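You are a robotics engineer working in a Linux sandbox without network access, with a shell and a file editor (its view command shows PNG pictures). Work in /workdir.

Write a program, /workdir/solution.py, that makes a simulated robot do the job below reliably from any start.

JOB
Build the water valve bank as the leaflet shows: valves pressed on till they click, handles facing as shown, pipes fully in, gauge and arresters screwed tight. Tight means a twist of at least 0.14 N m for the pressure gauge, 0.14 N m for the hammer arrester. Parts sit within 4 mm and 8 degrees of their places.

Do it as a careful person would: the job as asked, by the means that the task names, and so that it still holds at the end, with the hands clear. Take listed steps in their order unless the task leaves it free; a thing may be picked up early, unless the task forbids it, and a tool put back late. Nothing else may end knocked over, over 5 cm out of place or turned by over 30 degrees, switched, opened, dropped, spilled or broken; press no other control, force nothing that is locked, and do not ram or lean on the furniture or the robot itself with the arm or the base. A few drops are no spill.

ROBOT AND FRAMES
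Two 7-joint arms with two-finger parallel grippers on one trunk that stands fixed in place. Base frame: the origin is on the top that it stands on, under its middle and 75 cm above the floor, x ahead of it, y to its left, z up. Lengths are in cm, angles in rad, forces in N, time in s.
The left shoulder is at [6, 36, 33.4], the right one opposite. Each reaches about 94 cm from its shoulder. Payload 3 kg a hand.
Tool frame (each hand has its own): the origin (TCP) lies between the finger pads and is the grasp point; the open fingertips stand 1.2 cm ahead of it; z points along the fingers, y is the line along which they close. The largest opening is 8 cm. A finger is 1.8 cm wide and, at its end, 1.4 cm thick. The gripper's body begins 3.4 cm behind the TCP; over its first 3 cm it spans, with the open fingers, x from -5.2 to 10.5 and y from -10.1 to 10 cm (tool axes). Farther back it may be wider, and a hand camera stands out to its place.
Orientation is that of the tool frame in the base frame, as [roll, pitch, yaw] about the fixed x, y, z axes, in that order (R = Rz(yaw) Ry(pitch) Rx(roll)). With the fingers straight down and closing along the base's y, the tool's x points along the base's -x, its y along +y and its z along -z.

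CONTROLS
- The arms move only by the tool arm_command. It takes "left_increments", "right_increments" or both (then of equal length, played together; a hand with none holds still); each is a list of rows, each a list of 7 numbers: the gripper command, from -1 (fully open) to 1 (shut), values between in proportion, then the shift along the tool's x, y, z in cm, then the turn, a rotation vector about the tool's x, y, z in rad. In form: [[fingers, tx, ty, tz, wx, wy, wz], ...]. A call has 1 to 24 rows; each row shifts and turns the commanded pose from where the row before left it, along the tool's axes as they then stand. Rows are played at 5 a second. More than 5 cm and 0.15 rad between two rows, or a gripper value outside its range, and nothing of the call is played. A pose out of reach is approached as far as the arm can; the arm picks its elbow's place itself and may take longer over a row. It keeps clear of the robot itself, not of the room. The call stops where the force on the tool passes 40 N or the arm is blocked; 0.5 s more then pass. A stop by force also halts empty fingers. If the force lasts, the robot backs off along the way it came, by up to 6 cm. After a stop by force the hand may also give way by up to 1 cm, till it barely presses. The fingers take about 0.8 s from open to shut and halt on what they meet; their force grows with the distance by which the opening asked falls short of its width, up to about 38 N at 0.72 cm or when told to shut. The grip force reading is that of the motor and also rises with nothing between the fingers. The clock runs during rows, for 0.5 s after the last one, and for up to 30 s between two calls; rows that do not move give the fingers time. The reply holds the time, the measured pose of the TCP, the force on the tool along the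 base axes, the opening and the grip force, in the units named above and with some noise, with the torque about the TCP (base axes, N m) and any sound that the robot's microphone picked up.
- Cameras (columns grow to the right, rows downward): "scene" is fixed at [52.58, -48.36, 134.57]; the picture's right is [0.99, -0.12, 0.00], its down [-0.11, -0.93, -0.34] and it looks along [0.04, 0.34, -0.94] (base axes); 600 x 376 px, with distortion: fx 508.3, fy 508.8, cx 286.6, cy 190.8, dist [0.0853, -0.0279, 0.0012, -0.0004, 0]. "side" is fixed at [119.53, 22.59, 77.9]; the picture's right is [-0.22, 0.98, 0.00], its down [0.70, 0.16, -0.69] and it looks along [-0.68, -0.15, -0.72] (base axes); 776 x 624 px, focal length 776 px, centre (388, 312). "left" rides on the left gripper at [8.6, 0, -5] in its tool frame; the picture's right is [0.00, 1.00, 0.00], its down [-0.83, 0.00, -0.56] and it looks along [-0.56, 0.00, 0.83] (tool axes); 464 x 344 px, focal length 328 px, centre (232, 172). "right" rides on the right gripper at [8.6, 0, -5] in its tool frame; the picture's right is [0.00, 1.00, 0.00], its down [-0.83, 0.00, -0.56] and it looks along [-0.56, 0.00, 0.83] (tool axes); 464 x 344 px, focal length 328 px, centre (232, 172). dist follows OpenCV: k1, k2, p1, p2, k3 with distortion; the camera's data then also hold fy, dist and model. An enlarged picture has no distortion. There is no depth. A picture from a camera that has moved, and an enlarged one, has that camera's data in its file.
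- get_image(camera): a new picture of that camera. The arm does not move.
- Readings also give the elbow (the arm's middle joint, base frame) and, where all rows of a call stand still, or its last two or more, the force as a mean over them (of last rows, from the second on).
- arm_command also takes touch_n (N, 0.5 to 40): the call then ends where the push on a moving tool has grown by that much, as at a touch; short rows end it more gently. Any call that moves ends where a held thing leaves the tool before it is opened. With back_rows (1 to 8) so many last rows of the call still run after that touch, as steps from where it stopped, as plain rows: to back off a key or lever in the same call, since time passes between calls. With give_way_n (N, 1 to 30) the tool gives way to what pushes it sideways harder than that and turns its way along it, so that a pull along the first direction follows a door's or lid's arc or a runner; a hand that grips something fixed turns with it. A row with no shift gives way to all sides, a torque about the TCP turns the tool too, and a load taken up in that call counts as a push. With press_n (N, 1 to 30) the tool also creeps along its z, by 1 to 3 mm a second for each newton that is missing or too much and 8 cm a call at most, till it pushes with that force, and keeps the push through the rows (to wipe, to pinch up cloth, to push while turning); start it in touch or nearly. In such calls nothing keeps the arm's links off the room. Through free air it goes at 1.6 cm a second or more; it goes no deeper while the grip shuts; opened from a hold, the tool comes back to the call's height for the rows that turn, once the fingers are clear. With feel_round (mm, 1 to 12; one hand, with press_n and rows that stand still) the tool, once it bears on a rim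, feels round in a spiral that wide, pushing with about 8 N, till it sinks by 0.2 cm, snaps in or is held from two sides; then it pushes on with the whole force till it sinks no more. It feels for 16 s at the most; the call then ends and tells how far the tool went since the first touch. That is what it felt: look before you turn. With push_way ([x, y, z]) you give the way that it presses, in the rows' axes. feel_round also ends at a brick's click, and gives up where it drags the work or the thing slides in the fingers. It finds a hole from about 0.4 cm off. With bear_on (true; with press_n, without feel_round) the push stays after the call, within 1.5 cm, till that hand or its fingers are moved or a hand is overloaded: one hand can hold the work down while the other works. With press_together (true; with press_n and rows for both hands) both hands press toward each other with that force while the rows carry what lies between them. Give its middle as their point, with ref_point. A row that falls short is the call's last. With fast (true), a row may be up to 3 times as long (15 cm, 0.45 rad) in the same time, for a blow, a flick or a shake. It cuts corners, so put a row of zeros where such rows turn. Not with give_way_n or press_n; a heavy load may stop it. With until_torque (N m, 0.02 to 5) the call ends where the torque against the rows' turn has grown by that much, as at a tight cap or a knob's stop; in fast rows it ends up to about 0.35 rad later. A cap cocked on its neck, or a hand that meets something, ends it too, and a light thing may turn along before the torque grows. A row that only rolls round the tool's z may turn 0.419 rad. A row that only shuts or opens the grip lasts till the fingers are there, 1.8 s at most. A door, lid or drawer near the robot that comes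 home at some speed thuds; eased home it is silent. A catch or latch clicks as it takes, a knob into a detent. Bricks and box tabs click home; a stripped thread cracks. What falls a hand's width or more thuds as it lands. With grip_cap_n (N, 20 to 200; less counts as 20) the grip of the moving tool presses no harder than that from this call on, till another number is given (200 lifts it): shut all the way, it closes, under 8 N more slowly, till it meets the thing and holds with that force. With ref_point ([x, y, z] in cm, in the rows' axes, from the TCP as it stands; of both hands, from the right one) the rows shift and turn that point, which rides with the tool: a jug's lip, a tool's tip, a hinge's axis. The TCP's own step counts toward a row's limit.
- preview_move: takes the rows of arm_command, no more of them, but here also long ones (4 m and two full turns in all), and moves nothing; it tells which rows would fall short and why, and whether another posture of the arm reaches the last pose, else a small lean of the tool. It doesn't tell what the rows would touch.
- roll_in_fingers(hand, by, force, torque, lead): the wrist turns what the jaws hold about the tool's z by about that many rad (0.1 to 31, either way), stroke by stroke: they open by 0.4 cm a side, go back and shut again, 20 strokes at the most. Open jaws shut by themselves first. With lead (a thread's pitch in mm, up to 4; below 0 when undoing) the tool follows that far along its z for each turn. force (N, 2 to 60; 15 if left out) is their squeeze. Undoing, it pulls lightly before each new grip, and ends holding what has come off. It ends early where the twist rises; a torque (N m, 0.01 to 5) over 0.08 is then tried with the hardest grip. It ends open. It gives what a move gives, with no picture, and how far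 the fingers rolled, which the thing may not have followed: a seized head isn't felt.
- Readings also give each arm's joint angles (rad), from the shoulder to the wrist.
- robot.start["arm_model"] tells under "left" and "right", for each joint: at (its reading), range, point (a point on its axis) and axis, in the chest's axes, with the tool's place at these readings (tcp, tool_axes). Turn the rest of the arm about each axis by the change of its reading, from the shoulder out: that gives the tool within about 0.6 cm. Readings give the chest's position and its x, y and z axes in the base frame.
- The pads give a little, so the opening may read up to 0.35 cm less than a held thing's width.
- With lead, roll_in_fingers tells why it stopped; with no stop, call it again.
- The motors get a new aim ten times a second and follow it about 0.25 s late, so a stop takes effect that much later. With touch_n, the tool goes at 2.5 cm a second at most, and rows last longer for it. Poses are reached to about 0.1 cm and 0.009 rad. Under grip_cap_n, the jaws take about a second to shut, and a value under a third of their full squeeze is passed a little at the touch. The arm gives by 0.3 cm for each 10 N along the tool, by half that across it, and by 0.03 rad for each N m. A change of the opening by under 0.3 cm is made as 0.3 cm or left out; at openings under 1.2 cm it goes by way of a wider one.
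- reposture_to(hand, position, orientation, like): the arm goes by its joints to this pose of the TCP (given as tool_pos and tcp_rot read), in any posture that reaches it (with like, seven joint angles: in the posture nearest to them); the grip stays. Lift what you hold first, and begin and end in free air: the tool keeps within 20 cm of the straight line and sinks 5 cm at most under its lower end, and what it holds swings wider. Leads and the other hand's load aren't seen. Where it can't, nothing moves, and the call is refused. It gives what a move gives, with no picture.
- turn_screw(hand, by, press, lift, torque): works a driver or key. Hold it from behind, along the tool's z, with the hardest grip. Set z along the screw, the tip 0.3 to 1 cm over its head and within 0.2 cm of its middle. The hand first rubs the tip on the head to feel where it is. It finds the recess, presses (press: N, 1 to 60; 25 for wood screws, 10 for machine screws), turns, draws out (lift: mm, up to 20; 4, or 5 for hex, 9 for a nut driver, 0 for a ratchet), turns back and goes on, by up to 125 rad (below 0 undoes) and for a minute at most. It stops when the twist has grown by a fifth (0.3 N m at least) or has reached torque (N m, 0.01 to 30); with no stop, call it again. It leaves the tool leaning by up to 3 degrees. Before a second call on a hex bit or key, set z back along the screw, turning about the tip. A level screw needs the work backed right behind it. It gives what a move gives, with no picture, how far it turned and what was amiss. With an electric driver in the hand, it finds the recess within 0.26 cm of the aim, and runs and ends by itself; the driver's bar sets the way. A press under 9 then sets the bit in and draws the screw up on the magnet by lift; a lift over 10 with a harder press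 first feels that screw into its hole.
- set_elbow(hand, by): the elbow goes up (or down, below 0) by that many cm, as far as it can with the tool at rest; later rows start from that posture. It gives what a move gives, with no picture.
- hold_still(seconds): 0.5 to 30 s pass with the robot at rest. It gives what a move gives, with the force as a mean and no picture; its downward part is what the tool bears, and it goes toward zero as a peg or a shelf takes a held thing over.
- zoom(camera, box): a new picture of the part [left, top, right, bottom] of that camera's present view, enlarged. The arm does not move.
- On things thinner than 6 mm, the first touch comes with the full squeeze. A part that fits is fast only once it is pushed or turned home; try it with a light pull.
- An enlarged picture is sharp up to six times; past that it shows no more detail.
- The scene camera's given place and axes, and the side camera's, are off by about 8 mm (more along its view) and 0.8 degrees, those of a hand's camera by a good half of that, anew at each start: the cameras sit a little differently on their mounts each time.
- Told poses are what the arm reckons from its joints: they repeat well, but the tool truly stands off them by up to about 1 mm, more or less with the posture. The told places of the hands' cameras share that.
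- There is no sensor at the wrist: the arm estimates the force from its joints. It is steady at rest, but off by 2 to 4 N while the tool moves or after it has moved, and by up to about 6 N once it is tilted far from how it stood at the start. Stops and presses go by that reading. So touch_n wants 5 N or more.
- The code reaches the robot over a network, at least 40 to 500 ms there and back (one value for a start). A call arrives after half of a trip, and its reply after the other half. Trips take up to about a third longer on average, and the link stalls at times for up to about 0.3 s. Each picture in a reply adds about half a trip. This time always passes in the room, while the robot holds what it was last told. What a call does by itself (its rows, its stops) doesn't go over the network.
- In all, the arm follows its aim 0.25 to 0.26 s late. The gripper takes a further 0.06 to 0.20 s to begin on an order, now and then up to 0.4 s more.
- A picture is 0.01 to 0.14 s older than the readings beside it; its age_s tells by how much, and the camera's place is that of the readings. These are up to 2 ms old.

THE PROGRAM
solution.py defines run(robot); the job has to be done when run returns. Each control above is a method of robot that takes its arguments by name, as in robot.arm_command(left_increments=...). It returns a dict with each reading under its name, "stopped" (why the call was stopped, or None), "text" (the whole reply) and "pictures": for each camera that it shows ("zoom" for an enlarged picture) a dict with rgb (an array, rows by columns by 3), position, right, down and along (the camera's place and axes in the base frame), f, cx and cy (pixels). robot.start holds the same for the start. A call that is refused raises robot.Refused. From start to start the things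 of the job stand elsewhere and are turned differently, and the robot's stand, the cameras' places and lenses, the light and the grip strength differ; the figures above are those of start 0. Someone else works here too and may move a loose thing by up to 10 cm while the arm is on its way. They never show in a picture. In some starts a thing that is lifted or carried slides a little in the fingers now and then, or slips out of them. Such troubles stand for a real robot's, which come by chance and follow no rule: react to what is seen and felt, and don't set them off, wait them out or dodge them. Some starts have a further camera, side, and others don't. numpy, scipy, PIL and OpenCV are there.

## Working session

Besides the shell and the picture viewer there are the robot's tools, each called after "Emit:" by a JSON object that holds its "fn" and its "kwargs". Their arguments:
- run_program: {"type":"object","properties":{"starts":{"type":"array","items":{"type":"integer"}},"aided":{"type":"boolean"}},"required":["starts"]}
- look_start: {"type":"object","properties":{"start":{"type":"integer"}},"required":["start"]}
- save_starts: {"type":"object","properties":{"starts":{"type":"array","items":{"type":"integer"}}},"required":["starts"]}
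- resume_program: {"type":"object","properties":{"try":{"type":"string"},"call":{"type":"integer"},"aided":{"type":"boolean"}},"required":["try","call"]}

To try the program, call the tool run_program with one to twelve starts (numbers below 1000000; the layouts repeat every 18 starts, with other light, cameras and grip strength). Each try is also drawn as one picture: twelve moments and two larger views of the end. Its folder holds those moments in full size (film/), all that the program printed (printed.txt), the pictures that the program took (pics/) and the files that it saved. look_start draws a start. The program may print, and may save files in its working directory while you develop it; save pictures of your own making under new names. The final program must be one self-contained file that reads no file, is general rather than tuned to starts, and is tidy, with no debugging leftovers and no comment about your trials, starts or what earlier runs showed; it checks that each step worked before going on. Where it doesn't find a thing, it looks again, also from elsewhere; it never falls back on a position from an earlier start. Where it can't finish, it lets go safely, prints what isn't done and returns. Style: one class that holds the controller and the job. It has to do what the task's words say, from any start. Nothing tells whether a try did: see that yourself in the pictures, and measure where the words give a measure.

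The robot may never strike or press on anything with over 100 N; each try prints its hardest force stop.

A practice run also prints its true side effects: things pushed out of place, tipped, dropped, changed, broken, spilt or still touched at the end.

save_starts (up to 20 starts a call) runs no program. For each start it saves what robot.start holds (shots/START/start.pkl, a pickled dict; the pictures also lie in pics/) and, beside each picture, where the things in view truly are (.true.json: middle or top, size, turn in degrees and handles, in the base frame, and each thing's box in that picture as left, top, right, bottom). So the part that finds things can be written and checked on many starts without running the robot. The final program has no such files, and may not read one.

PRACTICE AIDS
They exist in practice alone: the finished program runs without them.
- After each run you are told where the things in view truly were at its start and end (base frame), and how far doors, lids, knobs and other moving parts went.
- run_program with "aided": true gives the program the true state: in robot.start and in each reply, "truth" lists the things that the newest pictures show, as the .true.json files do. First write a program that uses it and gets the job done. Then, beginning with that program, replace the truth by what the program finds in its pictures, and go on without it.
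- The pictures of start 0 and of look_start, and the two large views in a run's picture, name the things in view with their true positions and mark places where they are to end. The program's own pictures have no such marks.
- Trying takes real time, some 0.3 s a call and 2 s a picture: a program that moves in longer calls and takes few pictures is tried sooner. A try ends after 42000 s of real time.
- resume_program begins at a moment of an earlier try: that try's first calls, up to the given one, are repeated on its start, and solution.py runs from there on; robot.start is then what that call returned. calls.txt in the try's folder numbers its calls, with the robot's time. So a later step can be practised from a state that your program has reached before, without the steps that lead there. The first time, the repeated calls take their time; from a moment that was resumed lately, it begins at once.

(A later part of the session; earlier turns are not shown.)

```bash
cd /workdir && cat src/35_search.py src/40_arm.py
```

```text
def pinned(thing, view, others, way):
    """The share found in place of those edges that would show a shift of the thing along the way."""
    if (edges := expected_edges(view, thing, others)) is None:
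        return 0.0
    scale = scale_at(view, apply(thing.pose, edges.points.mean(0)))
    found, trust, clear = measured_edges(view, thing, edges, max(round(0.15 * scale), 3))
    trust *= ramp(np.abs(slopes(view, thing, edges)[0][:, :3] @ (way @ thing.pose[:3, :3])) / scale, 0.1, 0.25)
    return trust @ ((clear > 0.3) & (np.abs(found) < 1 + 0.08 * scale)) / max(trust.sum(), 5)


def tone_map(view, tone, blur):
    """Where the picture shows the tone; a bright bevel shows as a sharp change of colour."""
    if tone == BEVEL:
        contrast = cv2.morphologyEx(view.rgb, cv2.MORPH_GRADIENT, np.ones((3, 3)))
        return cv2.GaussianBlur(ramp(contrast.max(2) / (view.rgb.mean(2) + 60), 0.1, 0.35), (0, 0), blur)
    return cv2.GaussianBlur(likeness(view.rgb, tone), (0, 0), blur)


def key_pixels(view, key, spacing):
    """Pixels that show the key tone, about `spacing` apart."""
    peaks = cv2.dilate(tone_map(view, key, 0.7), np.ones((spacing, spacing)))[::spacing, ::spacing]
    return np.argwhere(peaks > (0.65 if key == WHITE else 0.5))[:, ::-1] * float(spacing)


def on_level(view, pixels, heights):
    eye, rays = rays_of(view, pixels)
    return eye + rays * ((heights - eye[2]) / np.minimum(rays[:, 2], -1e-3))[:, None]


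def guesses(view, kind, rest, pixels, blur, grounds=()):
    """Resting poses that put an anchor of the kind on one of the pixels, with their scores, best first.

    A pose scores where the faces it turns to the camera show their tones, and loses where the key
    tone goes on past its outline. Without grounds, things rest on the table.
    """
    points, normals, tones = kind.skin
    shuffled = np.random.default_rng(0).permutation(len(points))
    groups = [(tone, worth, shuffled[tones[shuffled] == tone][:90])
              for tone, worth in {**TRUST, BEVEL: 0.5}.items() if (tones == tone).sum() > 8]
    maps = {tone: tone_map(view, tone, blur) for tone, _, _ in groups}
    rim = shuffled[tones[shuffled] == rest.key]
    eye, total, found = camera_pose(view)[:3, 3], sum(worth for _, worth, _ in groups), []

    def shown(tone, places, weights):
        spots = project(view, places)
        values = np.where(in_picture(view, spots), sampled(maps[tone], spots), 0.3)
        return (values * weights).sum(1) / (weights.sum(1) + 0.5)

    for anchor in rest.anchors:
        heights = np.full(len(pixels), apply(rest.pose, anchor)[2])
        heights += ground_under(grounds, on_level(view, pixels, heights + BOARD_TOP), -FOOT)
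        spots = on_level(view, pixels, heights)
        toward = (eye - spots) / np.linalg.norm(eye - spots, axis=1)[:, None]
        for angle in around(rest.headings):
            axes = rot(angle * Z) @ rest.pose[:3, :3]
            offsets, ways = (points - anchor) @ axes.T, normals @ axes.T
            score = np.zeros(len(spots))
            for tone, worth, chosen in groups:
                chosen = chosen[(ways[chosen] @ toward.T).max(1) > 0.2]
                if len(chosen):
                    score += worth / total * shown(tone, spots[:, None] + offsets[chosen],
                                                   np.maximum(toward @ ways[chosen].T, 0))
            edge = rim[np.abs(ways[rim] @ toward.T).min(1) < 0.4][:40]
            if len(edge):
                score -= 0.6 * shown(rest.key, spots[:, None] + offsets[edge] + 0.6 * ways[edge],
                                     np.abs(toward @ ways[edge].T) < 0.4)
            found += [(score[k], frame(spots[k] - axes @ anchor, axes), pixels[k])
                      for k in np.argsort(-score)[:25 + 600 // rest.headings] if score[k] > 0.1]
    return sorted(found, key=lambda guess: -guess[0])


def ground_under(grounds, points, inset=0.0):
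    """Height of the table or the grounds, which are the board and the manifold's plate, below each point."""
    heights = np.zeros(len(points))
    for ground, top in zip(grounds, (BOARD_TOP, PLATE_TOP)):
        slab, local = ground.shape[0], apply(inverse(ground.pose), points) * (1, 1, 0)
        heights[outside(slab, local + slab.middle[2] * Z) < -inset] = top
    return heights


def level_freedom(thing):
    return freedom(thing, (3, 3, 0.001), (1e-4, 1e-4, 0.1))


def part_freedom(thing, shift, turn, axes, pivot):
    """Like `freedom`, but a round part keeps its spin, which no picture shows."""
    _, pose, information = freedom(thing, shift, turn, axes, pivot)
    information[5, 5] += 0 if thing.kind.handle else 1e6
    return thing, pose, information


def copy_of(thing, turn=0.0):
    return body(thing.shape, thing.pose @ turned(turn * Z), kind=thing.kind)


def middle_of(thing):
    return apply(thing.pose, thing.kind.middle)


def upright(thing):
    return abs(thing.pose[2, 2]) > 0.99


def headroom(thing, grounds):
    """How far the part is above the ground; negative if it would be sunk into it."""
    points = apply(thing.pose, thing.kind.skin.points[::2])
    return (points[:, 2] - ground_under(grounds, points, 0.4)).min()


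def settle(thing, views, grounds, others, spans=(0.8, 0.4, 0.2, 0.12), height=0.25):
    """Fits a resting part to the views. A standing one is put right on the ground."""
    middle = thing.kind.middle
    if not upright(thing):
        free = part_freedom(thing, (1.5, 1.5, height), (0.25, 0.25, 0.4), np.eye(4), middle)
        return fit(thing, views, others, [free], spans) * (abs(thing.pose[2, 2]) < 0.75)
    for stage in (spans[:1], spans[1:]) if spans[1:] else (spans,):
        level = ground_under(grounds, middle_of(thing)[None], -FOOT)[0]
        thing.pose = raised(thing.pose, level + middle[2] - middle_of(thing)[2])
        match = fit(thing, views, others, [part_freedom(thing, (1.5, 1.5, 0.01), (0.002, 0.002, 0.4), np.eye(4), middle)], stage)
        if match < 0.25:
            break
    return match


def bed(thing, views, grounds, others):
    """Lays a part that lies all but flat right on the ground, if the views allow; pictures tell depth badly."""
    levels = ground_under(grounds, apply(thing.pose, thing.kind.core), 0.2)
    middle = middle_of(thing) * (1, 1, 0) + (levels[0] + thing.kind.girth) * Z
    if abs(thing.pose[2, 2]) < 0.12 and np.ptp(levels) == 0 and abs(middle[2] - middle_of(thing)[2]) < 0.6:
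        flat = copy_of(thing)
        flat.pose = frame(middle, axes_from(thing.pose[:3, 2] * (1, 1, 0), thing.pose[:3, 0])) @ frame(-thing.kind.middle)
        level = frame(axes=axes_from(flat.pose[:3, 2], Z))
        free = part_freedom(flat, (0.04, 0.5, 0.5), (0.1, 0.01, 0.2), level, thing.kind.middle)
        if fit(flat, views, others, [free], (0.3, 0.2, 0.12)) > thing.match - 0.08:
            thing.pose = flat.pose


def agreement(thing, views, others):
    """The area on which the views bear out the part's key tone, less that on which they don't."""
    total, key = 0.0, thing.kind.rests[0].key
    for view in views:
        if (grid := pixel_grid(view, thing, 700)) is not None:
            _, owner, tone = cast(view, [thing, *others, *view.screens], grid)
            shown = likeness(sampled(view.rgb, grid), key).ravel()[(owner == 0) & (tone == key)]
            total += (2 * shown - 1).sum() * ((grid[1, 1, 0] - grid[0, 0, 0]) / scale_at(view, middle_of(thing))) ** 2
    return total


def in_sight(view, thing, others):
    """The share of the part's length that the view shows."""
    spots = project(view, apply(thing.pose, thing.kind.core))
    return (in_picture(view, spots, 6) & (cast(view, [thing, *others, *view.screens], spots)[1] == 0)).mean()


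def overlaps(thing, others):
    return clearance(apply(thing.pose, thing.kind.core), others, 0.3) < 0.2


def unexplained(view, key, pixels, known, margin):
    """Which of the pixels lie clear of the screens and of the key tone on known things."""
    halo = margin * np.array([(0, 0), (1, 0), (-1, 0), (0, 1), (0, -1)])
    _, owner, tone = cast(view, view.screens + known, pixels[:, None] + halo)
    return ~((tone == key) | (tone == COPPER) & (key == BRASS) | ((tone == PLAIN) & (owner < len(view.screens)))).reshape(-1, 5).any(1)


def hints_in(view, kind, rest, grounds, known, tries=5):
    """Likely parts of the kind, resting that way, that the view shows besides the known things."""
    scale = min(scale_at(view, on_level(view, view.size[None] / 2, np.zeros(1))[0]), 25)
    pixels = key_pixels(view, rest.key, max(2, round(0.45 * scale)))
    spots = apply(inverse(grounds[0].pose), on_level(view, pixels, np.full(len(pixels), 2.0)))
    pixels = pixels[(np.abs(spots[:, :2] - (0, 8)) < (60, 32)).all(1)]
    if len(pixels):
        pixels = pixels[unexplained(view, rest.key, pixels, known, 0.35 * scale)]
    tried, found = [], []
    for _, pose, pixel in guesses(view, kind, rest, pixels, max(0.7, 0.15 * scale), grounds) if len(pixels) else ():
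        ends, thing = apply(pose, [kind.middle, rest.anchors[0]]), body(kind.shape, pose, kind=kind)
        if len(tried) == tries + len(found):
            break
        if (any(np.abs(ends - other).max() < 1.3 and abs(pose[:3, 2] @ axis) > 0.9 for other, axis in tried)
                or cast(view, found, pixel)[1][0] >= 0 or clearance(apply(pose, kind.core), known, 0) < -0.4
                or in_sight(view, thing, known) < 0.45):
            continue
        tried.append((ends, pose[:3, 2]))
        thing.match = settle(thing, [view], grounds, known + found)
        if thing.match > 0.5 and not overlaps(thing, known + found):
            found.append(thing)
    return found


def confirmed(thing, views, grounds, others):
    """A copy of the part fitted to all views that show it; one view alone counts for less."""
    views = [view for view in views if in_sight(view, thing, others) > 0.45]
    height = 0.5 if len(views) > 1 else 0.25
    best = copy_of(thing)
    best.match = settle(best, views, grounds, others, height=height)
    if thing.kind.handle and best.match > 0.4:
        def merit(other):
            return agreement(other, views, others) + 4 * min(headroom(other, grounds) + 0.3, 0)

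        rolled = max((copy_of(best, roll) for roll in around(20)), key=merit)
        if gap(rolled.pose, best.pose)[1] > 0.1:
            rolled.match = settle(rolled, views, grounds, others, height=height)
            best = max(best, rolled, key=lambda other: merit(other) + 5 * other.match)
    bed(best, views, grounds, others)
    best.match -= 0.12 * (len(views) < 2) + 0.4 * max(-0.4 - headroom(best, grounds), 0)
    return best


def new_parts(views, kinds, usual, grounds, known):
    """Parts that the views agree on besides the known things, resting in their usual ways or not."""
    found, doubtful = [], []

    def weigh(hints, enough):
        for hint in sorted(hints, key=lambda thing: -thing.match):
            if hint.match > 0.45 and not overlaps(hint, found):
                thing = confirmed(hint, views, grounds, known + found)
                if not overlaps(thing, known + found):
                    (found if thing.match > enough else doubtful).append(thing)

    for view, kind in itertools.product(views, kinds):
        for rest in kind.rests[::-1]:
            if rest.usual == usual:
                weigh(hints_in(view, kind, rest, grounds, known + found), 0.76)
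    weigh(list(doubtful), 0.6)
    return sorted(found, key=lambda thing: -thing.match)


def manifold_in(view):
    """The manifold's pose as the view shows it, or None."""
    scale = scale_at(view, on_level(view, view.size[None] / 2, np.zeros(1))[0])
    pixels = key_pixels(view, RED, max(2, round(0.5 * scale)))[:6000]
    if not len(pixels):
        return None
    for _, pose, _ in guesses(view, MANIFOLD, MANIFOLD.rests[0], pixels, max(1.5, 0.4 * scale))[:3]:
        bank = body(MANIFOLD.shape, pose)
        match = fit(bank, [view], [], [level_freedom(bank), freedom(view.station, 0.9, 0.015)], (2, 1, 0.5))
        view.station.pose = np.eye(4)
        if match > 0.55:
            return bank.pose
    return None


def leaflet_in(view, board):
    """The leaflet, sought behind the board as the outline with the whitest inside; and how clear it is."""
    along, up = np.linspace(-20, 20, 21), np.linspace(1, 30, 16)
    rim = [(x, height, 0, way) for x in along for height, way in ((0, 1), (31, -1))]
    rim = np.array(rim + [(side * 21.3, height, -side, 0) for height in up for side in (-1, 1)])
    sheet = np.array([X, (0, 0.5, 0.866)])
    white = cv2.GaussianBlur(likeness(view.rgb, WHITE), (0, 0), 1.0)
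    best = (0.0, None)
    for angle, y in itertools.product(np.arange(-0.6, 0.6, 0.03), np.arange(18, 36, 0.6)):
        poses = np.array([board.pose @ frame((x, y, 0), rot(angle * Z)) for x in np.arange(-16, 16, 0.8)])
        inner, outer = (project(view, apply(poses, (rim[:, :2] + step * rim[:, 2:]) @ sheet)) for step in (0.6, -0.6))
        seen = in_picture(view, inner) & in_picture(view, outer)
        contrast = np.clip(sampled(white, inner) - sampled(white, outer), -0.1, 0.4) * np.minimum(sampled(white, inner), 1)
        scores = (contrast * seen).sum(1) / (seen.sum(1) + 15)
        best = max(best, (scores.max(), poses[scores.argmax()]), key=lambda guess: guess[0])
    return best


# ---------------------------------------------------------------- the robot's own shape and joints

HANDS = ("left", "right")
OTHER = dict(zip(HANDS, HANDS[::-1]))
FINGER = [loft((1.2, (-.9, .9), (0, 1.3)), (-1.0, (-.95, .95), (0, 1.45))),
          loft((-1.0, (-.95, .95), (0, 1.45)), (-2.5, (-1.05, 1.05), (0, 2.6)), (-3.6, (-1.05, 1.05), (0, 2.6)))]
PALM = [loft((-3.5, (-2, 2), (-10.1, 10.1)), (-8, (-3.2, 3.2), (-10.4, 10.4)), (-11, (-3.2, 3.2), (-10.4, 10.4))),
        block(PLAIN, (-5.2, -2), (-1.7, 1.7), (-8.7, -5))]
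CAMERA_HOUSING = [loft((-4.6, (7.6, 10.5), (-1.6, 1.6)), (-9, (7, 11.4), (-2, 2))),
                  block(PLAIN, (2, 10), (-2, 2), (-11, -7.5))]
FINGER_POINTS = skin(FINGER, 0.5).points
PALM_POINTS = skin(PALM + CAMERA_HOUSING, 1.3).points
CAMERA = frame((8.6, 0, -5), axes_from((-0.56, 0, 0.83), Y))
MAST = rod(PLAIN, 0, 90, 6.5, at=(-1, -2.5, 0))


def finger_poses(width):
    return frame(width / 2 * Y), turned(math.pi * Z) @ frame(width / 2 * Y)


def hand_bodies(tool, width, housing=True):
    return ([body(FINGER, tool @ pose) for pose in finger_poses(width)]
            + [body(PALM + CAMERA_HOUSING if housing else PALM, tool)])


def finger_points(width):
    return np.vstack([apply(pose, FINGER_POINTS) for pose in finger_poses(width)])


def hand_rooms(tools, widths, obstacles, enough):
    """Clearance of a hand at each of these poses, if it has any; the palm is given a wider berth than the fingers."""
    tools, sides = np.array(tools), np.sign(finger_points(1)[:, 1:2]) * Y
    fingers = finger_points(0) + np.reshape(widths, (-1, 1, 1)) / 2 * sides
    rooms = distances(apply(tools, fingers), obstacles, enough).min(1)
    free = rooms > -0.3
    rooms[free] = np.minimum(rooms[free], distances(apply(tools[free], PALM_POINTS), obstacles, enough + 0.4).min(1) - 0.4)
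    return rooms


def hand_room(tools, width, obstacles, enough):
    return hand_rooms(tools, width, obstacles, enough).min()


def grasp_rooms(tools, openings, obstacles):
    """Clearance of a hand that comes in along its fingers to each of these poses, and then lifts."""
    rooms = hand_rooms(tools, openings, obstacles, 0.7)
    for step, size in ((backed, 2), (backed, 5), (backed, 16), (raised, 3), (raised, 7)):
        if (free := rooms > -0.3).any():
            rooms[free] = np.minimum(rooms[free], hand_rooms(step(tools[free], size), openings[free], obstacles, 0.7))
    return rooms


def looking_at(target, distance, side, lean):
    """The tool pose that shows the target from that distance, with the camera toward the given side."""
    axes = axes_from(-Z, heading(side)) @ rot(lean * Y)
    camera = frame(axes=axes) @ CAMERA
    return frame(target - distance * camera[:3, 2] - camera[:3, 3], axes)


def arm_chain(model, chest):
    """Joint lines, tool pose and link shapes, all as they stand at the model's readings."""
    points, axes = apply(chest, model["point"]), np.array([unit(a) for a in model["axis"]]) @ chest[:3, :3].T
    across, _, along = np.array(model["tool_axes"])
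    tool = chest @ frame(model["tcp"], axes_from(along, across))
    shoulder, upper, elbow, wrist = points[1:5]
    back = unit(axes[4] * (axes[4] @ (elbow - wrist)))
    side = axes[5] * np.sign(axes[0, 2])  # the arms are mirror images, and their forearms bulge inward
    links = {0: [capsule(7.5, shoulder - 7 * axes[1], shoulder + 7 * axes[1])],
             1: [capsule(6.5, 0.3 * shoulder + 0.7 * upper, upper)],
             2: [capsule(6.5, elbow - 6 * axes[3], elbow + 6 * axes[3])],
             4: [capsule(6.5, wrist + 36 * back, wrist + 21 * back),
                 capsule(5, wrist + 21 * back, wrist + 17 * back + 7.5 * side, wrist + 8.5 * side, wrist + 4 * side)],
             5: [capsule(5.5, wrist, *apply(tool, [-25 * Z, -15 * Z]))]}
    cross = np.array([np.cross(axis, -np.eye(3)) for axis in axes])
    low, high = np.array(model["range"]).T
    return SimpleNamespace(at=np.array(model["at"]), low=low, high=high, points=points, axes=axes, cross=cross,
                           tool=tool, links=links, skins={k: skin(shape, 3.0).points for k, shape in links.items() if k},
                           pedestal=rod(PLAIN, 0, shoulder[2] + 5, 9, at=shoulder * (1, 1, 0)))


def link_motions(arm, postures):
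    """How each link has moved from where it stood at the model's readings, for a stack of postures."""
    angles = (np.atleast_2d(postures) - arm.at)[..., None, None]
    turns = np.eye(3) + np.sin(angles) * arm.cross + (1 - np.cos(angles)) * (arm.cross @ arm.cross)
    motions = np.tile(np.eye(4), turns.shape[:2] + (1, 1))
    motions[..., :3, :3] = turns
    motions[..., :3, 3] = arm.points - np.einsum("nkij,kj->nki", turns, arm.points)
    for k in range(1, 7):
        motions[:, k] = motions[:, k - 1] @ motions[:, k]
    return motions


def tool_poses(arm, postures):
    return link_motions(arm, postures)[:, -1] @ arm.tool


def strain(arm, postures):
    """Per joint: grows near the ends of the ranges and as the elbow or the wrist swing aside."""
    share = (2 * postures - arm.low - arm.high) / (arm.high - arm.low)
    return 2 * share ** 10 + np.array([0, 0, 0.25, 0, 0.05, 0, 0]) * postures ** 2


def reaching(arm, goal, seeds, ease=0.0):
    """The postures, found from the seeds, that put the tool at the goal; `ease` relaxes them."""
    postures = np.array(seeds, float, ndmin=2)
    low, high = arm.low + 0.1, arm.high - 0.1
    for step in range(45 if ease else 12):
        motions = link_motions(arm, postures)
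        tool, turns = motions[:, -1] @ arm.tool, motions[..., :3, :3]
        axes = np.einsum("nkij,kj->nki", turns, arm.axes)
        levers = tool[:, None, :3, 3] - motions[..., :3, 3] - np.einsum("nkij,kj->nki", turns, arm.points)
        effect = np.concatenate([np.cross(axes, levers) / 40, axes], 2)
        miss = np.hstack([(goal[:3, 3] - tool[:, :3, 3]) / 40,
                          rotvec(goal[:3, :3] @ tool[:, :3, :3].transpose(0, 2, 1))])
        wish = (strain(arm, postures - 0.01) - strain(arm, postures + 0.01)) / 0.02
        wish = np.clip(wish * ease * (step < 35), -0.15, 0.15)
        rest = miss - np.einsum("nk,nkc->nc", wish, effect)
        normal = effect.transpose(0, 2, 1) @ effect + 1e-4 * np.eye(6)
        change = wish + (effect @ np.linalg.solve(normal, rest[..., None]))[..., 0]
        change *= 0.5 / np.maximum(np.abs(change).max(1, keepdims=True), 0.5)
        postures = np.clip(postures + change, low, high)
    return postures[np.abs(miss).max(1) < 2e-3]


def rows_between(start, end, fingers, stride):
    distance, angle = gap(start, end)
    count = max(1, math.ceil(max(distance / stride, angle / 0.13)))
    poses = [between(start, end, k / count) for k in range(count + 1)]
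    steps = [inverse(a) @ b for a, b in zip(poses, poses[1:])]
    return [[fingers, *step[:3, 3].tolist(), *rotvec(step).tolist()] for step in steps]
```

```bash
cd /workdir && cat src/50_control.py src/60_looking.py
```

```text
# ---------------------------------------------------------------- the controller and the job

SEED_SPREAD = np.random.default_rng(0).normal(size=(32, 7)) * (1.0, 0.3, 0.4, 0.4, 0.8, 0.5, 1.6)
PARKING = {hand: frame((36, side * 66, 40), axes_from(-Z, heading(-side * 2.2))) for hand, side in zip(HANDS, (1, -1))}

# A station: the x and y looked at, the distance, the side that the camera is on, and the tool's lean.
CALIBRATION_STATIONS = [(0, 0, 27, -QUARTER, 0), (-9, 0, 25, math.pi, 0.35), (8, 0, 27, QUARTER, 0),
                        (9, 0, 22, -2.4, 0), (-6, 0, 22, -0.8, 0), (0, 0, 30, 2.4, 0)]
SURVEY_STATIONS = [
    {"right": [(-24, 5, 37, -QUARTER, 0), (-10, 8, 35, -2.4, 0)],
     "left": [(28, 2, 33, math.pi, 0), (28, 1, 33, 1.9, 0), (-31, -2, 35, 0, 0), (-28, 4, 35, 2.4, 0.25)]},
    {"right": [(-33, 2, 30, -0.8, 0), (-10, 12, 30, -QUARTER, 0.2), (-8, -9, 32, -QUARTER, 0)],
     "left": [(34, 8, 30, 2.6, 0), (5, 0, 36, math.pi, 0.3), (-33, -7, 28, -0.8, 0.25), (-31, 12, 28, 0, 0.25)]},
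    {"right": [(-15, -8, 34, math.pi, 0.2), (5, -5, 34, -2.2, 0.2)],
     "left": [(40, 15, 36, math.pi, 0), (10, 12, 32, -QUARTER, 0.2), (25, -5, 32, 2.6, 0.2), (-42, 2, 34, 0, 0)]}]
INSPECTION_STATIONS = [(-2, 2, 39, side, 0) for side in (-2.4, -QUARTER, -0.7)]
# Where hands may meet: a spot above the board and an extra height. Where a part may be put down.
MEETING_SPOTS = [((x, y, 0), height) for height in (0, 4, 9) for x, y in ((-24, 2), (-17, -1), (-30, 0))]
FREE_SPOTS = [*itertools.product((-36, -32.6, -29, -25.8, -22), (-2.7, 5.2, 12)), *((x, 13) for x in range(-16, 38, 4))]


class ValveBankJob:
    """Steps that fail raise RuntimeError; `build` catches it, makes things safe and tries again."""

    def __init__(self, robot):
        self.robot = robot
        self.reading = dict(robot.start)
        chest = frame(robot.start["chest position"], np.array(robot.start["chest axes"]).T)
        self.arms = {hand: arm_chain(robot.start["arm_model"][hand], chest) for hand in HANDS}
        self.fingers = {hand: -1.0 for hand in HANDS}
        self.held = {}
        self.mounts = {camera: body([], gain=np.ones(3, np.float32), aligned=False) for camera in robot.start["pictures"]}
        self.first_pictures = robot.start["pictures"]
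        self.fixed_cameras = [camera for camera in self.first_pictures if camera not in HANDS]
        self.table, self.stand = body(TABLE), body([MAST] + [arm.pedestal for arm in self.arms.values()])
        self.bank, self.board, self.rack, self.leaflet = body([]), body([]), body([]), body([])
        self.unseen, self.grounds = body(UNSEEN_TABLE), (self.board, self.bank)
        self.loose, self.mounted = [], []
        self.parked = {hand: [] for hand in HANDS}  # each arm's links as they stand while it waits
        self.snags = []  # plans to take a part that came to nothing

    # ------------------------------------------------------------ readings and moves

    def call(self, control, **arguments):
        try:
            reply = getattr(self.robot, control)(**arguments)
        except self.robot.Refused as refusal:
            raise RuntimeError(f"{control} was refused ({refusal})") from None
        self.reading.update(reply)
        for hand, hold in self.held.items():
            hold.part.pose = self.tool(hand) @ hold.grip
        return reply

    def tool(self, hand):
        axes = Rotation.from_euler("xyz", self.reading[hand + "_tcp_rot"]).as_matrix()
        return frame(self.reading[hand + "_tool_pos"], axes)

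    def joints(self, hand):
        return np.array(self.reading[hand + "_joint angles"])

    def width(self, hand):
        return self.reading[hand + "_width"]

    def play(self, hand, rows, **options):
        for first in range(0, len(rows), 24):
            reply = self.call("arm_command", **{hand + "_increments": rows[first:first + 24]}, **options)
            if reply["stopped"]:
                break
        return reply

    def stay(self, hand, count, **options):
        return self.play(hand, [[self.fingers[hand]] + [0.0] * 6] * count, **options)

    def open_to(self, hand, width):
        self.fingers[hand] = 1 - width / 4
        self.stay(hand, 1)

    def slide(self, hand, goal, stride=3.0, **options):
        """A straight move that may end early; returns why it did."""
        return self.play(hand, rows_between(self.tool(hand), goal, self.fingers[hand], stride), **options)["stopped"]

    def move(self, hand, goal, stride=3.0, **options):
        """A straight move that has to arrive; a second go takes up what the arm had given under a load."""
        for _ in range(2):
            stopped = self.slide(hand, goal, stride, **options)
            distance, angle = gap(self.tool(hand), goal)
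            if stopped or distance < 0.25 or np.linalg.norm(self.reading[hand + "_force"]) > 8:
                break
        if distance > 0.6 or angle > 0.05:
            raise RuntimeError(f"the {hand} hand did not arrive ({stopped or 'it fell short'})")

    # ------------------------------------------------------------ planning clear of things

    def link_bodies(self, hand, posture):
        motions = link_motions(self.arms[hand], posture)[0]
        return [body(shape, motions[k]) for k, shape in self.arms[hand].links.items()]

    def arm_bodies(self, hand, posture, width):
        return self.link_bodies(hand, posture) + hand_bodies(tool_poses(self.arms[hand], posture)[0], width)

    def things(self, *left_out):
        return [self.table, self.stand, self.rack, self.unseen] + self.scenery(*left_out)

    def scenery(self, *left_out):
        return without([self.bank, self.board, self.leaflet] + self.loose + self.mounted, *left_out)

    def obstacles(self, hand):
        other = OTHER[hand]
        load = [self.held[other].part] if other in self.held else []
        return self.things() + self.arm_bodies(other, self.joints(other), self.width(other)) + load

    def link_points(self, hand, postures):
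        arm = self.arms[hand]
        motions = link_motions(arm, postures)
        return np.vstack([apply(motions[:, k], points).reshape(-1, 3) for k, points in arm.skins.items()])

    def posture_for(self, hand, poses, obstacles):
        """The easiest posture at the first pose from which straight moves lead through the others.

        Returns it with its cost, or None.
        """
        arm, obstacles = self.arms[hand], obstacles + self.parked[OTHER[hand]]
        found = reaching(arm, poses[-1], np.vstack([self.joints(hand), (arm.low + arm.high) / 2 + SEED_SPREAD]), 0.6)
        costs = strain(arm, found).sum(1) + 0.03 * np.abs(found - self.joints(hand)).max(1)
        for k in sorted(np.unique(costs.round(1), return_index=True)[1], key=costs.__getitem__):
            chain = [found[k:k + 1]]
            for pose in poses[-2::-1]:
                chain.append(reaching(arm, pose, chain[-1]) if len(chain[-1]) else chain[-1])
            if costs[k] < 2 and len(chain[-1]) and clearance(self.link_points(hand, np.vstack(chain)), obstacles, 2) > 1.5:
                return chain[-1][0], strain(arm, np.vstack(chain)).sum(1).max()
        return None

    def route(self, hand, end):
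        """Postures from the present one to `end`, with free joint moves between them.

        Where it can, the way leads high enough to clear even parts that stand where none are known.
        """
        arm, start, obstacles = self.arms[hand], self.joints(hand), self.obstacles(hand)
        cushion = [body(UNSEEN_PARTS, self.board.pose)] if self.board.shape else []
        carried = [PALM_POINTS, finger_points(self.width(hand))[::3]]
        if hand in self.held:
            carried.append(apply(self.held[hand].grip, self.held[hand].part.kind.skin.points[::3]))
        carried, known = np.vstack(carried), {}

        def room(a, b):
            key = (a.tobytes(), b.tobytes())
            if key not in known:
                steps = np.linspace(a, b, 1 + math.ceil(np.abs(b - a) @ (20, 20, 12, 14, 6, 6, 4)))
                points = np.vstack([self.link_points(hand, steps), *apply(tool_poses(arm, steps), carried)])
                known[key] = clearance(points, obstacles, 2.5), clearance(points, cushion, 1.0)
            return known[key]

        def lifted(posture):
            pose = tool_poses(arm, posture)[0]
            inward = unit((arm.points[0] - pose[:3, 3]) * (1, 1, 0)) * (np.linalg.norm(pose[:2, 3] - arm.points[0, :2]) > 65)
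            return [posture] + [above for height in (7, 15, 25)
                                for above in reaching(arm, frame(height * (Z + 0.3 * inward)) @ pose, posture)]

        def length(way):
            return sum(1 + np.abs(b - a).max() for a, b in zip(way, way[1:]) if a is not b)

        routes = sorted(([start, a, b, end] for a, b in itertools.product(lifted(start), lifted(end))), key=length)
        middles = np.clip((start + end) / 2 + 0.4 * SEED_SPREAD - (0, 0.3, 0, 0, 0, 0, 0), arm.low + 0.15, arm.high - 0.15)
        routes += [[start, a, middle, b, end] for middle in middles for _, a, b, _ in routes[len(routes) // 2::4]]
        needed = min(room(start, start)[0], room(end, end)[0]) - 0.4
        for cushioned, way in itertools.product((True, False), routes):
            legs = list(zip(way, way[1:]))
            if (not cushioned or all(room(*leg)[1] > 0.5 for leg in legs[1:-1])) and all(room(*leg)[0] > needed for leg in legs):
                return [start] + [b for a, b in legs if a is not b]
        raise RuntimeError(f"no free way for the {hand} arm")

    def swing(self, hand, start, end, pose=None):
        """A move by the joints, split where it would curve too far; rows stand in if it is refused."""
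        poses = tool_poses(self.arms[hand], np.linspace(start, end, 9))
        path = poses[:, :3, 3]
        curve = np.linalg.norm(path - np.linspace(path[0], path[-1], 9), axis=1).max()
        if curve > 14 or path[:, 2].min() < min(path[0, 2], path[-1, 2]) - 3:
            self.swing(hand, start, (start + end) / 2)
            self.swing(hand, (start + end) / 2, end, pose)
            return
        pose = poses[-1] if pose is None else pose
        try:
            stopped = self.call("reposture_to", hand=hand, position=pose[:3, 3].tolist(), like=end.tolist(),
                                orientation=Rotation.from_matrix(pose[:3, :3]).as_euler("xyz").tolist())["stopped"]
        except RuntimeError:
            chain = [self.tool(hand), *poses[1:-1], pose]
            rows = [row for a, b in zip(chain, chain[1:]) for row in rows_between(a, b, self.fingers[hand], 4.0)]
            stopped = self.play(hand, rows)["stopped"]
        if stopped or gap(self.tool(hand), pose)[0] > 1.5:
            raise RuntimeError(f"the {hand} arm did not get through ({stopped or 'out of reach'})")

    def travel(self, hand, *poses):
        """Goes through free air to the first pose, in a posture that also suits the others."""
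        plan = self.posture_for(hand, poses, self.obstacles(hand))
        if plan is None:
            raise RuntimeError(f"the {hand} arm cannot reach there")
        way = self.route(hand, plan[0])
        for start, end in zip(way, way[1:]):
            self.swing(hand, start, end, poses[0] if end is way[-1] else None)

    def park(self, hand):
        if gap(self.tool(hand), PARKING[hand])[0] > 2:
            self.travel(hand, PARKING[hand])
            self.parked[hand] = self.link_bodies(hand, self.joints(hand))


    # ------------------------------------------------------------ looking

    def look(self, camera, box=None):
        if camera in HANDS and box is None:
            picture = self.call("get_image", camera=camera)["pictures"][camera]
        else:
            height, width = self.first_pictures[camera]["rgb"].shape[:2]
            picture = self.call("zoom", camera=camera, box=box or [0, 0, width, height])["pictures"]["zoom"]
        screens = [self.stand, self.rack]
        for hand in HANDS:
            screens += hand_bodies(self.tool(hand), self.width(hand), hand != camera)
            screens += self.link_bodies(hand, self.joints(hand)) if hand != camera else []
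        return view_of(picture, self.mounts[camera], screens)

    def tile(self, camera, x):
        """An enlarged view from a fixed camera of the board around that x."""
        whole = view_of(self.first_pictures[camera], self.mounts[camera])
        middle = apply(self.board.pose, (x, 3, 3))
        half = whole.size / 2 * min(48 * scale_at(whole, middle) / whole.size[1], 1)
        centre = np.clip(project(whole, middle), half, whole.size - half)
        return self.look(camera, np.clip([centre - half, centre + half], 0, whole.size).ravel().tolist())

    def peer(self, hand, station):
        """A view from a station, which is given in the board's frame; None if the hand cannot get there."""
        x, y, distance, side, lean = station
        pose = self.board.pose @ looking_at((x, y, 3), distance, side, lean)
        if hand_room([pose], self.width(hand), self.obstacles(hand), 3) < 2:
            return None
        try:
            self.travel(hand, pose)
        except RuntimeError:
            return None
        return self.look(hand)

    def put_board(self, pose):
        """At the start the manifold lies in the middle of the board, and so tells where that is."""
        for thing in (self.bank, self.board, self.rack, self.unseen):
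            thing.pose = pose

    def find_bank(self):
        def views():
            yield from (self.look(camera) for camera in self.fixed_cameras)
            for hand, side in zip(HANDS, (1, -1)):
                self.travel(hand, looking_at((55, side * 10, 0), 55, math.pi, 0))
                yield self.look(hand)
                self.park(hand)

        pose = next((pose for view in views() if (pose := manifold_in(view)) is not None), None)
        if pose is None:
            raise RuntimeError("the manifold was not found")
        self.bank.shape, self.board.shape, self.rack.shape = MANIFOLD.shape, BOARD, RACK
        self.unseen.shape = UNSEEN_PARTS
        self.put_board(pose)

    def align_fixed_cameras(self):
        """Corrects their places by the bank, and finds the leaflet with them."""
        sightings = []
        for camera in self.fixed_cameras:
            mount = self.mounts[camera]
            mount.pose = np.eye(4)
            mount.aligned = fit(self.bank, [self.tile(camera, 0)], [], [freedom(mount, 0.9, 0.015)],
                                (4, 3, 2, 1, 0.5, 0.25)) > 0.6
            if mount.aligned:
                mount.gain = mount.gain * balance([self.look(camera)], self.board, [self.bank])
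            else:
                mount.pose = np.eye(4)
            sightings.append(leaflet_in(self.look(camera), self.board))
        clarity, pose = max(sightings, key=lambda sighting: sighting[0])
        self.leaflet.shape, self.leaflet.pose = (LEAFLET, pose) if clarity > 0.07 else (BEHIND_BOARD, self.board.pose)

    def calibrate(self):
        """Finds where each hand's camera truly sits, and with them where the bank is."""
        views = []
        for hand in ("right", "left"):
            self.align_fixed_cameras()
            own = []
            for station in CALIBRATION_STATIONS:
                if len(own) < 4 and (view := self.peer(hand, station)):
                    if not views + own and (pose := manifold_in(view)) is not None:
                        self.put_board(pose)
                    own.append(view)
            self.park(hand)
            views += own
            free = [level_freedom(self.bank)] + [freedom(self.mounts[name], (0.4, 0.4, 0.9), 0.01) for name in HANDS]
            fit(self.bank, views, [], free, (1.5, 1.0, 0.6))
            free += [freedom(view.station, 0.05, 0.001) for view in views]
            if len(own) < 2 or fit(self.bank, views, [], free, (0.4, 0.2, 0.12)) < 0.6:
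                raise RuntimeError(f"the {hand} hand's camera could not be calibrated")
            self.put_board(self.bank.pose)
            self.mounts[hand].gain = balance(own, self.board, [self.bank])
        self.align_fixed_cameras()

    def needed(self, kind):
        """How many parts of the kind should be lying about."""
        taken = self.mounted + [hold.part for hold in self.held.values()]
        return sum(seat.kind is kind for seat in STEPS) - sum(thing.kind is kind for thing in taken)

    def missing(self):
        sure = [thing.kind for thing in self.loose if thing.match > 0.7]
        return [kind for kind in KINDS if sum(other is kind for other in sure) < self.needed(kind)]

    def search(self, views):
        """Checks the known loose parts against the views, and seeks the missing ones in them."""
        for thing in list(self.loose):
            others = self.scenery(thing)
            if any(in_sight(view, thing, others) > 0.8 for view in views):
                trial = confirmed(thing, views, self.grounds, others)
                self.loose = without(self.loose, thing) + [trial] * int(trial.match > 0.55)
        for usual in (True, True, False):
            for thing in new_parts(views, self.missing(), usual, self.grounds, self.scenery()):
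                if any(thing.kind is kind for kind in self.missing()):
                    self.loose.append(thing)

    def survey(self, kinds):
        """Looks the board over, from further stations as long as any part of these kinds is missing."""
        self.unseen.shape = UNSEEN_PARTS
        for hand in HANDS:
            self.park(hand)
        cameras = [camera for camera in self.fixed_cameras if self.mounts[camera].aligned]
        for camera in cameras:
            if self.follow_bank(self.tile(camera, 0)) is not None:
                break
        for stations in SURVEY_STATIONS:
            views = [self.tile(camera, x) for camera in cameras for x in (-30, -8, 29)]
            for hand, own in stations.items():
                views = [view for station in own if (view := self.peer(hand, station))] + views
                self.park(hand)
            self.search(views)
            if len(without(kinds, *self.missing())) == len(kinds):
                break
        self.unseen.shape = []

    def glance(self, view, target):
        """Brings what a hand's view shows up to date; returns whether the target is still there."""
        for thing in list(self.loose):
            others, trial = self.scenery(thing), copy_of(thing)
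            if thing is target or (in_sight(view, thing, others) > 0.8
                                   and settle(copy_of(thing), [view], self.grounds, others, (0.3, 0.15)) < 0.6):
                trial.match = settle(trial, [view], self.grounds, others)
                if trial.match < (0.5 if thing is target else 0.35):
                    self.loose = without(self.loose, thing)
                elif thing is target or gap(trial.pose, thing.pose)[0] > 0.7:
                    bed(trial, [view], self.grounds, others)
                    thing.pose = trial.pose
        kinds = [kind for kind in KINDS if self.needed(kind)]
        self.loose += [thing for thing in new_parts([view], kinds, True, self.grounds, self.scenery()) if thing.match > 0.68]
        return any(thing is target for thing in self.loose)

    def holds(self, hand):
        return abs(self.width(hand) - self.held[hand].width) < 0.55

    def check_hold(self, hand):
        """Measures how the part sits in the fingers: as it was taken, unless the view shows that it slid."""
        hold, view, tool = self.held[hand], self.look(hand), self.tool(hand)
        pads = tool[:3, ::2]
        downward = frame(axes=np.roll(axes_from(tool[:3, 1], -pads @ pads[2] + 0.01 * tool[:3, 2]), -1, axis=1))
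        others = self.scenery(hold.part)

        def trial(drop, shift, slack, spans):
            thing = body(hold.part.shape, frame(drop * downward[:3, 2]) @ tool @ hold.taken, kind=hold.part.kind)
            turn = slack * (0.006 + 0.01 * Y + 0.03 * thing.kind.handle * np.abs(thing.pose[:3, 2] @ downward[:3, :3]))
            thing.match = fit(thing, [view], others, [part_freedom(thing, shift, turn, downward, inverse(hold.taken)[:3, 3])], spans)
            thing.merit = thing.match + pinned(thing, view, others, downward[:3, 2])
            return thing

        best = steady = trial(0, (0.1, 0.1, 0.1), 1, (0.3, 0.15, 0.1))
        for drop in (0, 0.8, 1.6, 2.4):
            if best.merit < 1.8:
                slid = trial(drop, (0.13, 0.1, 2.5), 1 + hold.part.kind.handle, (0.8, 0.4, 0.2, 0.12, 0.1))
                best = slid if slid.merit > max(best.merit, steady.merit + 0.2) else best
        if not self.holds(hand) or best.match < 0.4:
            raise RuntimeError(f"the {hold.part.kind.name} is not in the {hand} hand as it should be")
        hold.part.pose, hold.grip = best.pose, inverse(tool) @ best.pose
        if best is not steady:
            hold.taken = hold.grip
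        return view

    def follow_bank(self, view, *left_out):
        """The manifold lies loose, so it is found anew; returns its pose as this very view shows it, or None."""
        shape = sum((moved(thing.shape, thing.place) for thing in without(self.mounted, *left_out)), self.bank.shape)
        in_the_way = self.loose + list(left_out)

        def trial(pose, slack, spans):
            built = body(shape, pose)
            free = freedom(built, (slack, slack, 0.12), (0.002, 0.002, slack / 25))
            built.match = fit(built, [view], in_the_way, [free], spans)
            return built

        best = trial(self.bank.pose, 0.2, (0.4, 0.2, 0.12))
        if best.match < 0.8:
            far = trial(self.bank.pose, 1.5, (1.5, 1.0, 0.6, 0.3, 0.2, 0.12))
            best = far if far.match > best.match + 0.04 else best
        if best.match < 0.5 and (pose := manifold_in(view)) is not None:
            best = max(best, trial(pose, 1.0, (0.6, 0.3, 0.2, 0.12)), key=lambda built: built.match)
        if best.match < 0.45:
            return None
        self.bank.pose = frame(best.pose[:3, 3] * (1, 1, 0), axes_from(Z, best.pose[:3, 0]))
        for thing in without(self.mounted, *(hold.part for hold in self.held.values())):
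            thing.pose = self.bank.pose @ thing.place
        return best.pose

    def seat_in(self, view, seat, thing):
        """The seat's pose as this very view shows it, which takes out the errors of arm and camera."""
        pose = self.follow_bank(view, thing)
        if pose is None:
            raise RuntimeError("the manifold is not where it was")
        return frame(apply(pose, seat.pose[:3, 3]), (self.bank.pose @ seat.pose)[:3, :3])

    def aligned(self, views, *left_out):
        """Those of the views that show the manifold, corrected so that they agree on where it is."""
        seen = [(view, pose) for view in views if (pose := self.follow_bank(view, *left_out)) is not None]
        if not seen:
            raise RuntimeError("the manifold is not where it was")
        for view, pose in seen:
            view.station.pose = inverse(camera_pose(view)) @ self.bank.pose @ inverse(pose) @ camera_pose(view)
        return [view for view, _ in seen]

    def check_seat(self, views, thing):
        """Measures how far a mounted part stands above its place, and how far it is turned from it."""
        def trial(spin):
            other = body(thing.shape, self.bank.pose @ thing.place @ turned(spin * Z), kind=thing.kind)
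            free = part_freedom(other, (0.05, 0.05, 1.0), (0.005, 0.005, 0.3), None, (0, 0, 0))
            other.match = fit(other, views, self.scenery(thing), [free], (1.5, 0.8, 0.4, 0.2, 0.12))
            return other

        best = trial(0)
        if thing.kind.handle and best.match < 0.75:
            spun = max(map(trial, around(8)[1:]), key=lambda other: other.match)
            best = spun if spun.match > best.match + 0.1 else best
        if best.match < 0.45:
            self.mounted = without(self.mounted, thing)
            raise RuntimeError(f"the {thing.seat.name} did not stay on its seat")
        offset = inverse(self.bank.pose @ thing.seat.pose) @ best.pose
        height, spin = offset[2, 3], rotvec(offset)[2]
        thing.place = raised(thing.seat.pose, height * (height > 0.3)) @ turned(spin * Z)
        thing.pose = self.bank.pose @ thing.place
        return height, abs(spin)

    def inspect(self):
        """Looks the mounted parts over; one that has moved on its seat since is due again."""
        self.park("left")
        views = self.aligned([view for station in INSPECTION_STATIONS if (view := self.peer("right", station))])
        for thing in self.mounted:
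            clear = [view for view in views if in_sight(view, thing, self.scenery(thing)) > 0.6]
            if len(clear) > 1 and thing.doubts < 2:
                height, spin = self.check_seat(clear, thing)
                if height > (0.4 if thing.kind.handle else 1.0) or spin > 0.105:
                    thing.right, thing.doubts = False, thing.doubts + 1
```

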